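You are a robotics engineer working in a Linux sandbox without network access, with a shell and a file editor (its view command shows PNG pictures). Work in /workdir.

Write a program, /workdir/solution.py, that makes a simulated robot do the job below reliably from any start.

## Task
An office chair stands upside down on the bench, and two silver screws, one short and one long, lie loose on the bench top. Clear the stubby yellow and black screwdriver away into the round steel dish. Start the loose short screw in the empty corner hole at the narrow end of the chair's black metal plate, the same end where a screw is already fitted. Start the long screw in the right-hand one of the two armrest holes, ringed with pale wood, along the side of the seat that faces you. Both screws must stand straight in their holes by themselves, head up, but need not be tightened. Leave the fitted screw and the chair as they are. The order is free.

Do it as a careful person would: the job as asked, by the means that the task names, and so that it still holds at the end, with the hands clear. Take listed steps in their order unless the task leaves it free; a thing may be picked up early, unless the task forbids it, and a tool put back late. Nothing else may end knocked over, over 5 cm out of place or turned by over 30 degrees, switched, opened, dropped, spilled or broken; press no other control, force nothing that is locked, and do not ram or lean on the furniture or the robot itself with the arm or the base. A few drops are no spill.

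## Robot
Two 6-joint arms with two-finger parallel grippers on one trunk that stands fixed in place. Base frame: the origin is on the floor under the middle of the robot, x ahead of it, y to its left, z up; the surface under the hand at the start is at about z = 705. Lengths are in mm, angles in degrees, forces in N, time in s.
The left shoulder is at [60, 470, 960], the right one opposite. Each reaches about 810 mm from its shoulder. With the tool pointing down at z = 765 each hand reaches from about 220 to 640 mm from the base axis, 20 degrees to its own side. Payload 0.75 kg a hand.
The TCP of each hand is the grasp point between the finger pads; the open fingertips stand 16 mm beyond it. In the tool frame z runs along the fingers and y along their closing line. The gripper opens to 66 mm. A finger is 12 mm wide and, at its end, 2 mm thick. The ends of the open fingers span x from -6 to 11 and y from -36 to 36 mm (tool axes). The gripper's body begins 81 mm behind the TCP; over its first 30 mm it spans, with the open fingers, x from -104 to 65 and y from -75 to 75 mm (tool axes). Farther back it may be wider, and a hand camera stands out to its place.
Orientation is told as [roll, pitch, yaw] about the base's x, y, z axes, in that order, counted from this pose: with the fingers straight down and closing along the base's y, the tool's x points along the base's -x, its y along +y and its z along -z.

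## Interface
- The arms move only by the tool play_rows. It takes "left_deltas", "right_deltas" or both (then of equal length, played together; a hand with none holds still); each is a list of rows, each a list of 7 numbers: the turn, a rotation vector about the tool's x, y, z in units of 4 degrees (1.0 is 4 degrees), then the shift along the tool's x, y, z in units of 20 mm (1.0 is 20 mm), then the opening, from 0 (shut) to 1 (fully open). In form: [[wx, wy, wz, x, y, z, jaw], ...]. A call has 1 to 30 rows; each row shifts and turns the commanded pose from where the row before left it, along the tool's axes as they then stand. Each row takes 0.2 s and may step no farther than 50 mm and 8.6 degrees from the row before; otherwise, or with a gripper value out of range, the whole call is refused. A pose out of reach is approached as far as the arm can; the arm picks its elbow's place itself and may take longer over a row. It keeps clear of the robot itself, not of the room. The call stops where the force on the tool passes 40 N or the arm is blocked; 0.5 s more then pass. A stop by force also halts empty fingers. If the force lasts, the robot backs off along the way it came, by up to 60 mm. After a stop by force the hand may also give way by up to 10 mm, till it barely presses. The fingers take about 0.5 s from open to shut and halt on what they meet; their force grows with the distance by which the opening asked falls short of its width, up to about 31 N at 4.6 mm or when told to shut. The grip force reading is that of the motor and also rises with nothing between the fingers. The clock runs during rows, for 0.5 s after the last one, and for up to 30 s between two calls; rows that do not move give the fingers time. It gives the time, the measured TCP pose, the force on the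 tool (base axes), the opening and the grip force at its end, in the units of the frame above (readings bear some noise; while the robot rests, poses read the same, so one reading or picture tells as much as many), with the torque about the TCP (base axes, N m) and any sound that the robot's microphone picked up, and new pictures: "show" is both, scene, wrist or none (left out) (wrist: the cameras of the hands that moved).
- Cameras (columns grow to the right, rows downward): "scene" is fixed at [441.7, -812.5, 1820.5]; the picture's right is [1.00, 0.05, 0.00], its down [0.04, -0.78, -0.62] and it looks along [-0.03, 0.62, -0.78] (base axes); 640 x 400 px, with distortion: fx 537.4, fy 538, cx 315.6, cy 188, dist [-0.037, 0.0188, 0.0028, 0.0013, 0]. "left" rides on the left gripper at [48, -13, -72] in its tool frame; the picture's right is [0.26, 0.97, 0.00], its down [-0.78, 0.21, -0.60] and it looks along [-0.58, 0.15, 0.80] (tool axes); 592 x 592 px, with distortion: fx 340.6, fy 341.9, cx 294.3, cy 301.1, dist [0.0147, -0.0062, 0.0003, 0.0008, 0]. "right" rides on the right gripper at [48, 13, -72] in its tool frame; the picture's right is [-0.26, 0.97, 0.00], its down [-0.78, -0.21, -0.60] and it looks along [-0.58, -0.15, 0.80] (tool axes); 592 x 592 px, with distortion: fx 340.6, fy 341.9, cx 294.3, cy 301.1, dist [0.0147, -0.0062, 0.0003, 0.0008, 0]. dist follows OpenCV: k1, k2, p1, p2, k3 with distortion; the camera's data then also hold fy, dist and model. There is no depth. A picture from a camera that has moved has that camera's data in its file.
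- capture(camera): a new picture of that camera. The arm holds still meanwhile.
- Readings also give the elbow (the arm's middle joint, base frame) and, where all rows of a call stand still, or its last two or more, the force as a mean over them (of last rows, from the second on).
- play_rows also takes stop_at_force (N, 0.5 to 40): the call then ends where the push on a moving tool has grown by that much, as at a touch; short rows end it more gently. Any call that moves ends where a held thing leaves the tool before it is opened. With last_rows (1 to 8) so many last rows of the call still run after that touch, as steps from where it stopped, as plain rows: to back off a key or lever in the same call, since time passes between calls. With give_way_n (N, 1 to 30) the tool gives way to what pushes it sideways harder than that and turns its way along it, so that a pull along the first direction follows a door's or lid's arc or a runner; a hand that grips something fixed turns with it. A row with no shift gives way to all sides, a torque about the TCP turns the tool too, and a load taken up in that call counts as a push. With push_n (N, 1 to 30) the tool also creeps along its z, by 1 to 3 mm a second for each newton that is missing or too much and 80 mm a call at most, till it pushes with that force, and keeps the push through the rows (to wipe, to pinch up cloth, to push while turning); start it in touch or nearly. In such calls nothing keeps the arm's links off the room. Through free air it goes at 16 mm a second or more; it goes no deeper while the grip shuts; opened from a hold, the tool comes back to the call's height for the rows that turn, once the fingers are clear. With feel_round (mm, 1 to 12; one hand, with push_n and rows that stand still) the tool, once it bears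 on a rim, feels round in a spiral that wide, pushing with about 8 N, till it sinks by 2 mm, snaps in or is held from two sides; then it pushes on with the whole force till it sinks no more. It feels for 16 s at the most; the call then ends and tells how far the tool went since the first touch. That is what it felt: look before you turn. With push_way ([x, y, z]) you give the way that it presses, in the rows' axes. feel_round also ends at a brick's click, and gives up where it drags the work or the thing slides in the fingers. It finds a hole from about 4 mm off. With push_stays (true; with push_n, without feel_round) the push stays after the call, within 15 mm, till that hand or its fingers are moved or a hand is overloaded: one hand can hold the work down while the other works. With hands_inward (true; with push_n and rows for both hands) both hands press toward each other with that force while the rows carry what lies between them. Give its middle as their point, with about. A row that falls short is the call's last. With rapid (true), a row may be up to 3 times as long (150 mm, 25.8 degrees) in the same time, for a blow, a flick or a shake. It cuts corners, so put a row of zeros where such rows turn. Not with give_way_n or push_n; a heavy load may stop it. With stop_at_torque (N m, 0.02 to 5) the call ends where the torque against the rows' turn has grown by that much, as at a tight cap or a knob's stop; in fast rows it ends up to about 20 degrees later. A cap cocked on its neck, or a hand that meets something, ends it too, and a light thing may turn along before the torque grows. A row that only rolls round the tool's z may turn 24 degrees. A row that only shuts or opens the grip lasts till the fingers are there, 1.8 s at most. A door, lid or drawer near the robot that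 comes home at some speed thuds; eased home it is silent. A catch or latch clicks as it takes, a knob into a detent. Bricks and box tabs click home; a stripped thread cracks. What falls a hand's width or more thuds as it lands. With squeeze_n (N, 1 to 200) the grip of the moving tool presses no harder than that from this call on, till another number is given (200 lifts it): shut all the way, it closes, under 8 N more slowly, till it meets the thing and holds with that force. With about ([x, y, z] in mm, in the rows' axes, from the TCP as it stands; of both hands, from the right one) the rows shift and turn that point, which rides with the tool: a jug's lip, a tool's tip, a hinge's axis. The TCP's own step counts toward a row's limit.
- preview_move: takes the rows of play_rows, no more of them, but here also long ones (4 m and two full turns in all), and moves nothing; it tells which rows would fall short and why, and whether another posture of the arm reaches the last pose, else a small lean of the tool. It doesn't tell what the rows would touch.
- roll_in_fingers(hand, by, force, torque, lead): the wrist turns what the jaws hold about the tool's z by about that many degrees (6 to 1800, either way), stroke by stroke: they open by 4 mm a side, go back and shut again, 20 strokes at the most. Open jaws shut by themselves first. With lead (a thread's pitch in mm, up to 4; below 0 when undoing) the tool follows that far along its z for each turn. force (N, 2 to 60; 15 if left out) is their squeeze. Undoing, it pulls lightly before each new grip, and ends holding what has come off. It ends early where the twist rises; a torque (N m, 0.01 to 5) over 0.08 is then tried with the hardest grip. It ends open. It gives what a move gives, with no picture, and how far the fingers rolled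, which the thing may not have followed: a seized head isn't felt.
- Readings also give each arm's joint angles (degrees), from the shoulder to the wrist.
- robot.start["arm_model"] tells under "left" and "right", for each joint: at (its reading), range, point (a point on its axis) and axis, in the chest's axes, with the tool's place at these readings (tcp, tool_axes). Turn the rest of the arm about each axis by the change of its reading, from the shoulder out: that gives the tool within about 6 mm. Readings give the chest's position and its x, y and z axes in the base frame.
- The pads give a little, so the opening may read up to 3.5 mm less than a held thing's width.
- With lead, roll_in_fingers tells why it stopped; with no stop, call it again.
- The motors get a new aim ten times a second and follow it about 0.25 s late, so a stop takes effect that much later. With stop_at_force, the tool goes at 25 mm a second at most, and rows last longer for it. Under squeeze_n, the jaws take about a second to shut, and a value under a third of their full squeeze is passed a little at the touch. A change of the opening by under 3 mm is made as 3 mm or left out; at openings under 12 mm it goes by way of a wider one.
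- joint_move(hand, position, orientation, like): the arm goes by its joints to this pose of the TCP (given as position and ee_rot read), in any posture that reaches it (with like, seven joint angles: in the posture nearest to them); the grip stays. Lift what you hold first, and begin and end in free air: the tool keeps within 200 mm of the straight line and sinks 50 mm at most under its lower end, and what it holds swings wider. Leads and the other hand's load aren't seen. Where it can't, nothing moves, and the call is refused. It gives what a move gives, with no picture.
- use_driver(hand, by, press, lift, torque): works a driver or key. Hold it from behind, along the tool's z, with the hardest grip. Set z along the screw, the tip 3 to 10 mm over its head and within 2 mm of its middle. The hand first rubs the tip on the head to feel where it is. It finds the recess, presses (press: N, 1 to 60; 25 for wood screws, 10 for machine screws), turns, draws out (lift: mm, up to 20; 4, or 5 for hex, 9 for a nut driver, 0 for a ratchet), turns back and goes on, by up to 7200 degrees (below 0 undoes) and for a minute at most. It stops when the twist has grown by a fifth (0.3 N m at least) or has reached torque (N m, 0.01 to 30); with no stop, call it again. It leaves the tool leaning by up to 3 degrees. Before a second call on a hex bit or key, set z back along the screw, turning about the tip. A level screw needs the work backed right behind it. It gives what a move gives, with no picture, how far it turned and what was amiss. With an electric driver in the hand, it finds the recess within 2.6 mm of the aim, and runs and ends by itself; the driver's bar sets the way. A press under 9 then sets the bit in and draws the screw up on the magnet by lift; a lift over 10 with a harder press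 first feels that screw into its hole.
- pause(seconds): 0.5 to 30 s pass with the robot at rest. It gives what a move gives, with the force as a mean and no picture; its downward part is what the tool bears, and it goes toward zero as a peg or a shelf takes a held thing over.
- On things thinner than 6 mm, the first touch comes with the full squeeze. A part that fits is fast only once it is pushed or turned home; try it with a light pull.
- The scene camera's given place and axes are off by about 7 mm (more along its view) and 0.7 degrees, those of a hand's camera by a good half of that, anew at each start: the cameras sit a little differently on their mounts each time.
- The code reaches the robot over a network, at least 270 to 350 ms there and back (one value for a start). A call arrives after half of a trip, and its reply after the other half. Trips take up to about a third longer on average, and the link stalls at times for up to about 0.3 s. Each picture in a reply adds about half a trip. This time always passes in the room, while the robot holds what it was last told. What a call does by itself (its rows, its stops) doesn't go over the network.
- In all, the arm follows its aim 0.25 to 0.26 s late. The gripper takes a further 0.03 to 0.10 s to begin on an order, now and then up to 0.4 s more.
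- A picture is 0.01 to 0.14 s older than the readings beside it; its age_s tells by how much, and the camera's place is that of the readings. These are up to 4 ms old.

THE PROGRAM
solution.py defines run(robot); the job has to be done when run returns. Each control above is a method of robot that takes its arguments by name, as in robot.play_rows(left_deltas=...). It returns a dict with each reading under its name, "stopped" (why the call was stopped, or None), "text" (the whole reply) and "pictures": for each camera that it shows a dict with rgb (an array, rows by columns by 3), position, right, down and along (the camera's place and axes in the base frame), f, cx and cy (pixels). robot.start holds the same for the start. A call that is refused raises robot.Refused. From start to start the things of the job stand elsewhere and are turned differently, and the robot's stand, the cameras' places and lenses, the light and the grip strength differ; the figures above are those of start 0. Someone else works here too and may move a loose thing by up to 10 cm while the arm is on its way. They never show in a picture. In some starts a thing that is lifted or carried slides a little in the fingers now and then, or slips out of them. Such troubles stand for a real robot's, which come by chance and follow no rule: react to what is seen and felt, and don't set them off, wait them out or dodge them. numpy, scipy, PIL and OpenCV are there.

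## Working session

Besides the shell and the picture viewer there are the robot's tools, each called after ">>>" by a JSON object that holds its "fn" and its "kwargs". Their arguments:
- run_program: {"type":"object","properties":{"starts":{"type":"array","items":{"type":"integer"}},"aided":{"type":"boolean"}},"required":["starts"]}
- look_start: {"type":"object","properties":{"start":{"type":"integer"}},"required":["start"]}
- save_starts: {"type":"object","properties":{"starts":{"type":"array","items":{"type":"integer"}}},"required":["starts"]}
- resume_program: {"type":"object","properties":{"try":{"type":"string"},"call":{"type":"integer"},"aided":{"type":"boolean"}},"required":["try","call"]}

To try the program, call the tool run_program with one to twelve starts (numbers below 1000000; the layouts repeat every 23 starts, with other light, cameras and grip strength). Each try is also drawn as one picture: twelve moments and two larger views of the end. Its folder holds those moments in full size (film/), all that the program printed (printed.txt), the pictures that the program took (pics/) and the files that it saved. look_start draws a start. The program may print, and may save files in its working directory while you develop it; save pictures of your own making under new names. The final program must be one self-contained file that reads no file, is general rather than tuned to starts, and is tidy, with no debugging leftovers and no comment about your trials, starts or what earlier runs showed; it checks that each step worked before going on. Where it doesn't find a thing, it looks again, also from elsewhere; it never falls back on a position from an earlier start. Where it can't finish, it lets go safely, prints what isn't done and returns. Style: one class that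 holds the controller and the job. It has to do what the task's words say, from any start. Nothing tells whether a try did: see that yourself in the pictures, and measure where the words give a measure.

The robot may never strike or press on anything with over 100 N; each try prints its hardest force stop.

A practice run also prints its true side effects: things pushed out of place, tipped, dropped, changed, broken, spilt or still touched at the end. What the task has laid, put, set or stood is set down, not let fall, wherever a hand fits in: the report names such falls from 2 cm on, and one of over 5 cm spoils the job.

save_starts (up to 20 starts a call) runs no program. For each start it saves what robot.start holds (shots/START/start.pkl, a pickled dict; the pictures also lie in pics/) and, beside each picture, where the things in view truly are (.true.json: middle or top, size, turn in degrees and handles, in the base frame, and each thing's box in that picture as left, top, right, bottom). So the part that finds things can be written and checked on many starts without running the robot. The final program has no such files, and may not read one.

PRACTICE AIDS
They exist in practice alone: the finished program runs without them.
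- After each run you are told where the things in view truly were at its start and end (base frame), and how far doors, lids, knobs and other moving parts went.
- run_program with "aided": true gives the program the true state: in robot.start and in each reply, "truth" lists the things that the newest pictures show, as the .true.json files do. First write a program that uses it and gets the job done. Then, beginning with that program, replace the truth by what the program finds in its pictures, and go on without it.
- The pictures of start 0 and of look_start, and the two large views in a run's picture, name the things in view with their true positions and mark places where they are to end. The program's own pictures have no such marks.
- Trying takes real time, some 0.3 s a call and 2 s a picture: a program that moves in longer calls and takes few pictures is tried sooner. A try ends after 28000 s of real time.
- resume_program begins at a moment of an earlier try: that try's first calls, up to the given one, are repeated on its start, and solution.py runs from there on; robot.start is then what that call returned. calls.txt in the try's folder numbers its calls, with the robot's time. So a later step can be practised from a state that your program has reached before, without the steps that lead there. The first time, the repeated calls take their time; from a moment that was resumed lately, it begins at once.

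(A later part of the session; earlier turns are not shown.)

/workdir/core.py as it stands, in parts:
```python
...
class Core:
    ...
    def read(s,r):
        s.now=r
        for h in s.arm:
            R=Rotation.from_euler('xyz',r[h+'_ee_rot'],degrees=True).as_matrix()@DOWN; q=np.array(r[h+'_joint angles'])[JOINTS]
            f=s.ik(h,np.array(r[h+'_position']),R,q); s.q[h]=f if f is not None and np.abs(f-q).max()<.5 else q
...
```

View /workdir/m.png

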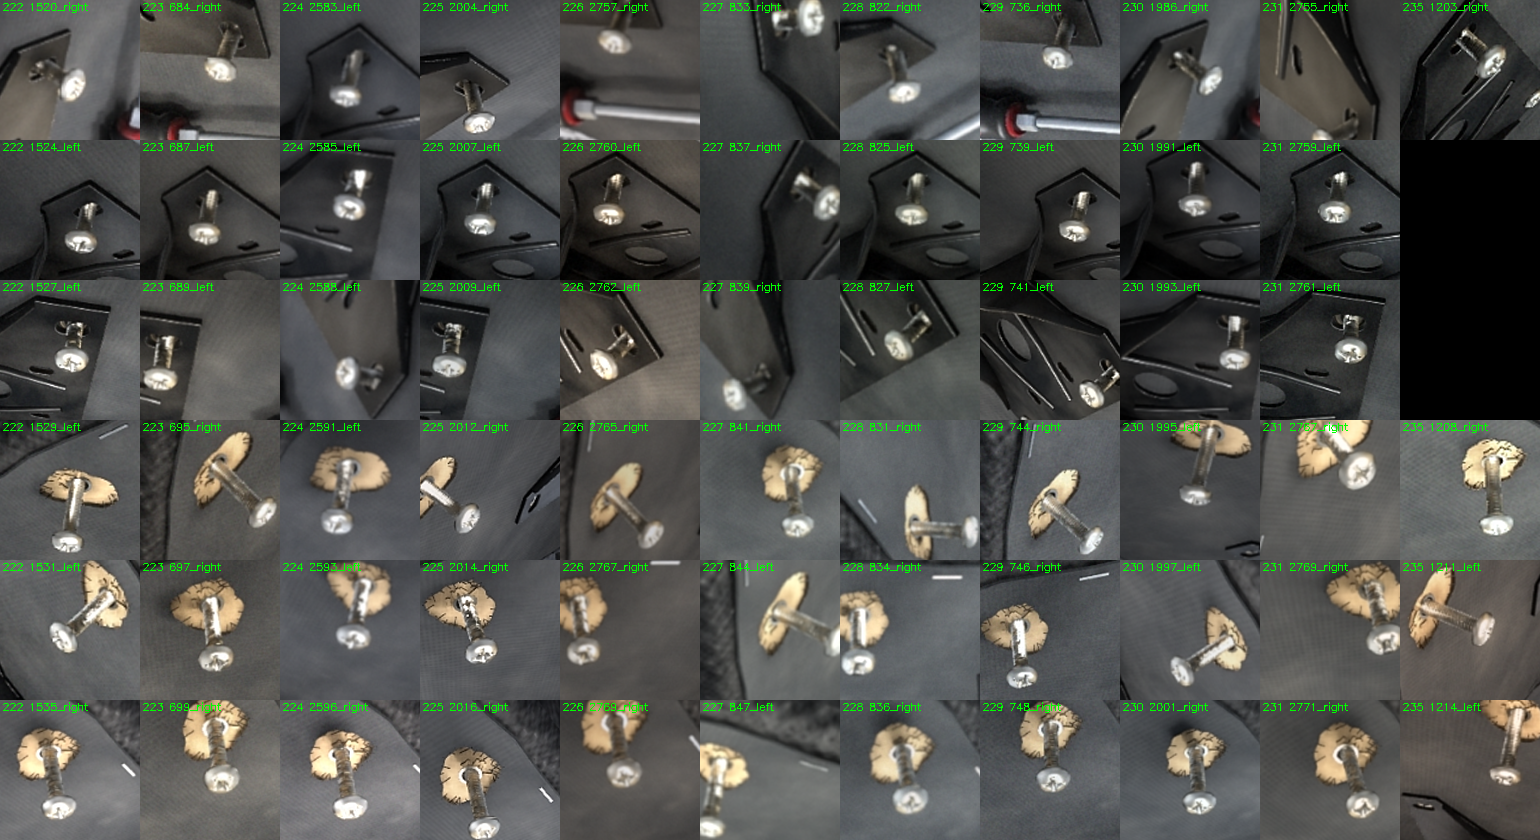

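View /workdir/runs/074_start227/film.png

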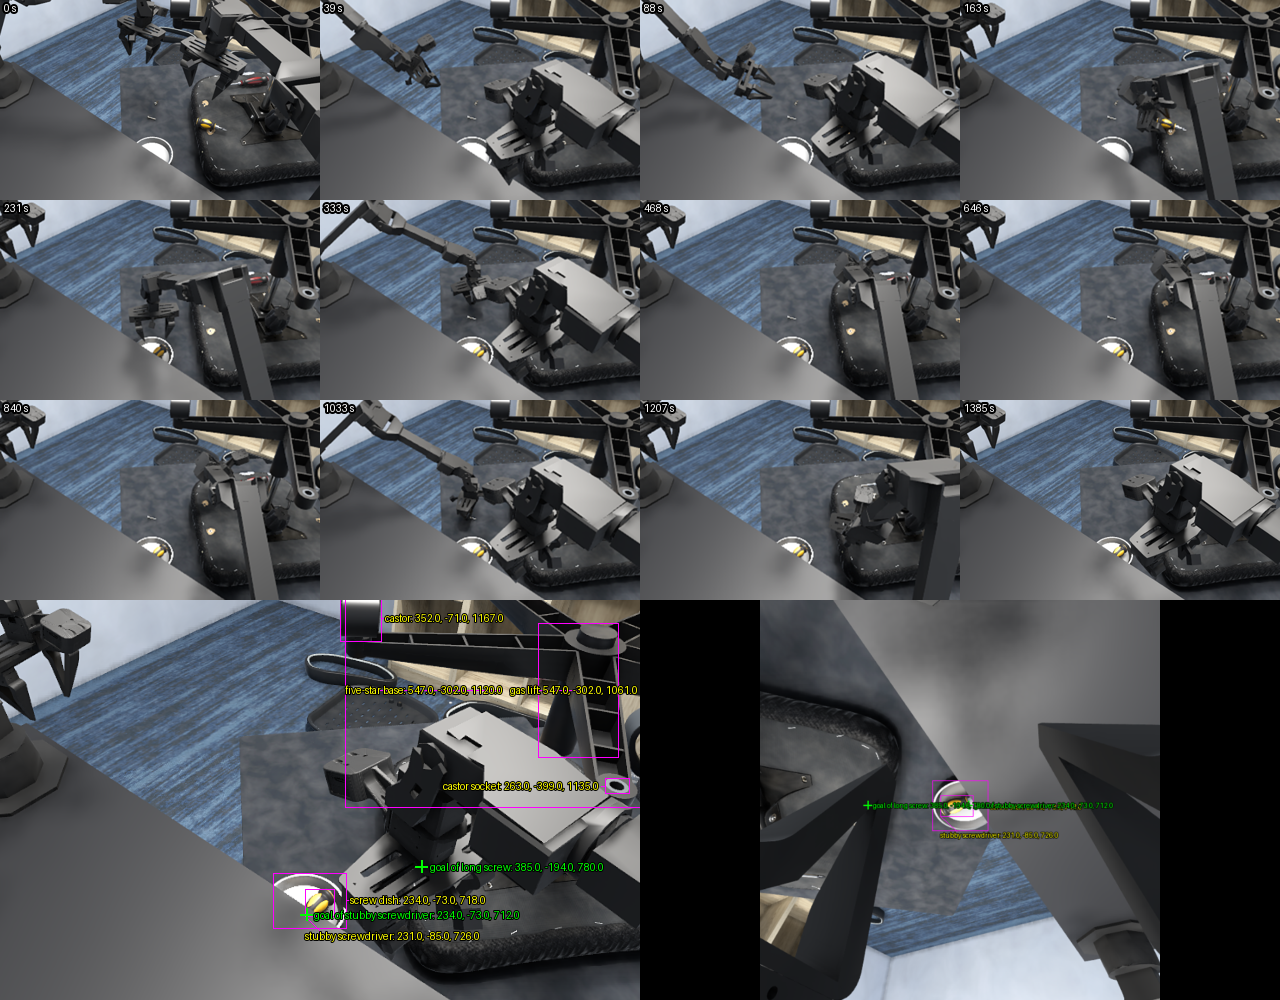

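```bash
cd /workdir && cmp solution.py job.py && echo "same as job.py" && python3 -c "import ast;t=ast.parse(open('solution.py').read());print([ (type(n).__name__, getattr(n,'name','')) for n in t.body if isinstance(n,(ast.ClassDef,ast.FunctionDef))])" && wc -l solution.py && (grep -nE "open\(|truth|pickle|imwrite|imread|\.save\(" solution.py || echo "no file access or truth use")
```

```text
same as job.py
[('FunctionDef', 'unit'), ('FunctionDef', 'length'), ('FunctionDef', 'wrap'), ('FunctionDef', 'bearing'), ('FunctionDef', 'rotation'), ('FunctionDef', 'rotation_vector'), ('FunctionDef', 'about_x'), ('FunctionDef', 'about_y'), ('FunctionDef', 'about_z'), ('FunctionDef', 'heading'), ('FunctionDef', 'leaning'), ('FunctionDef', 'combinations'), ('FunctionDef', 'disc_mean'), ('FunctionDef', 'shifted'), ('FunctionDef', 'peak'), ('FunctionDef', 'sample'), ('ClassDef', 'ChairJob'), ('FunctionDef', 'run')]
1536 solution.py
no file access or truth use
```

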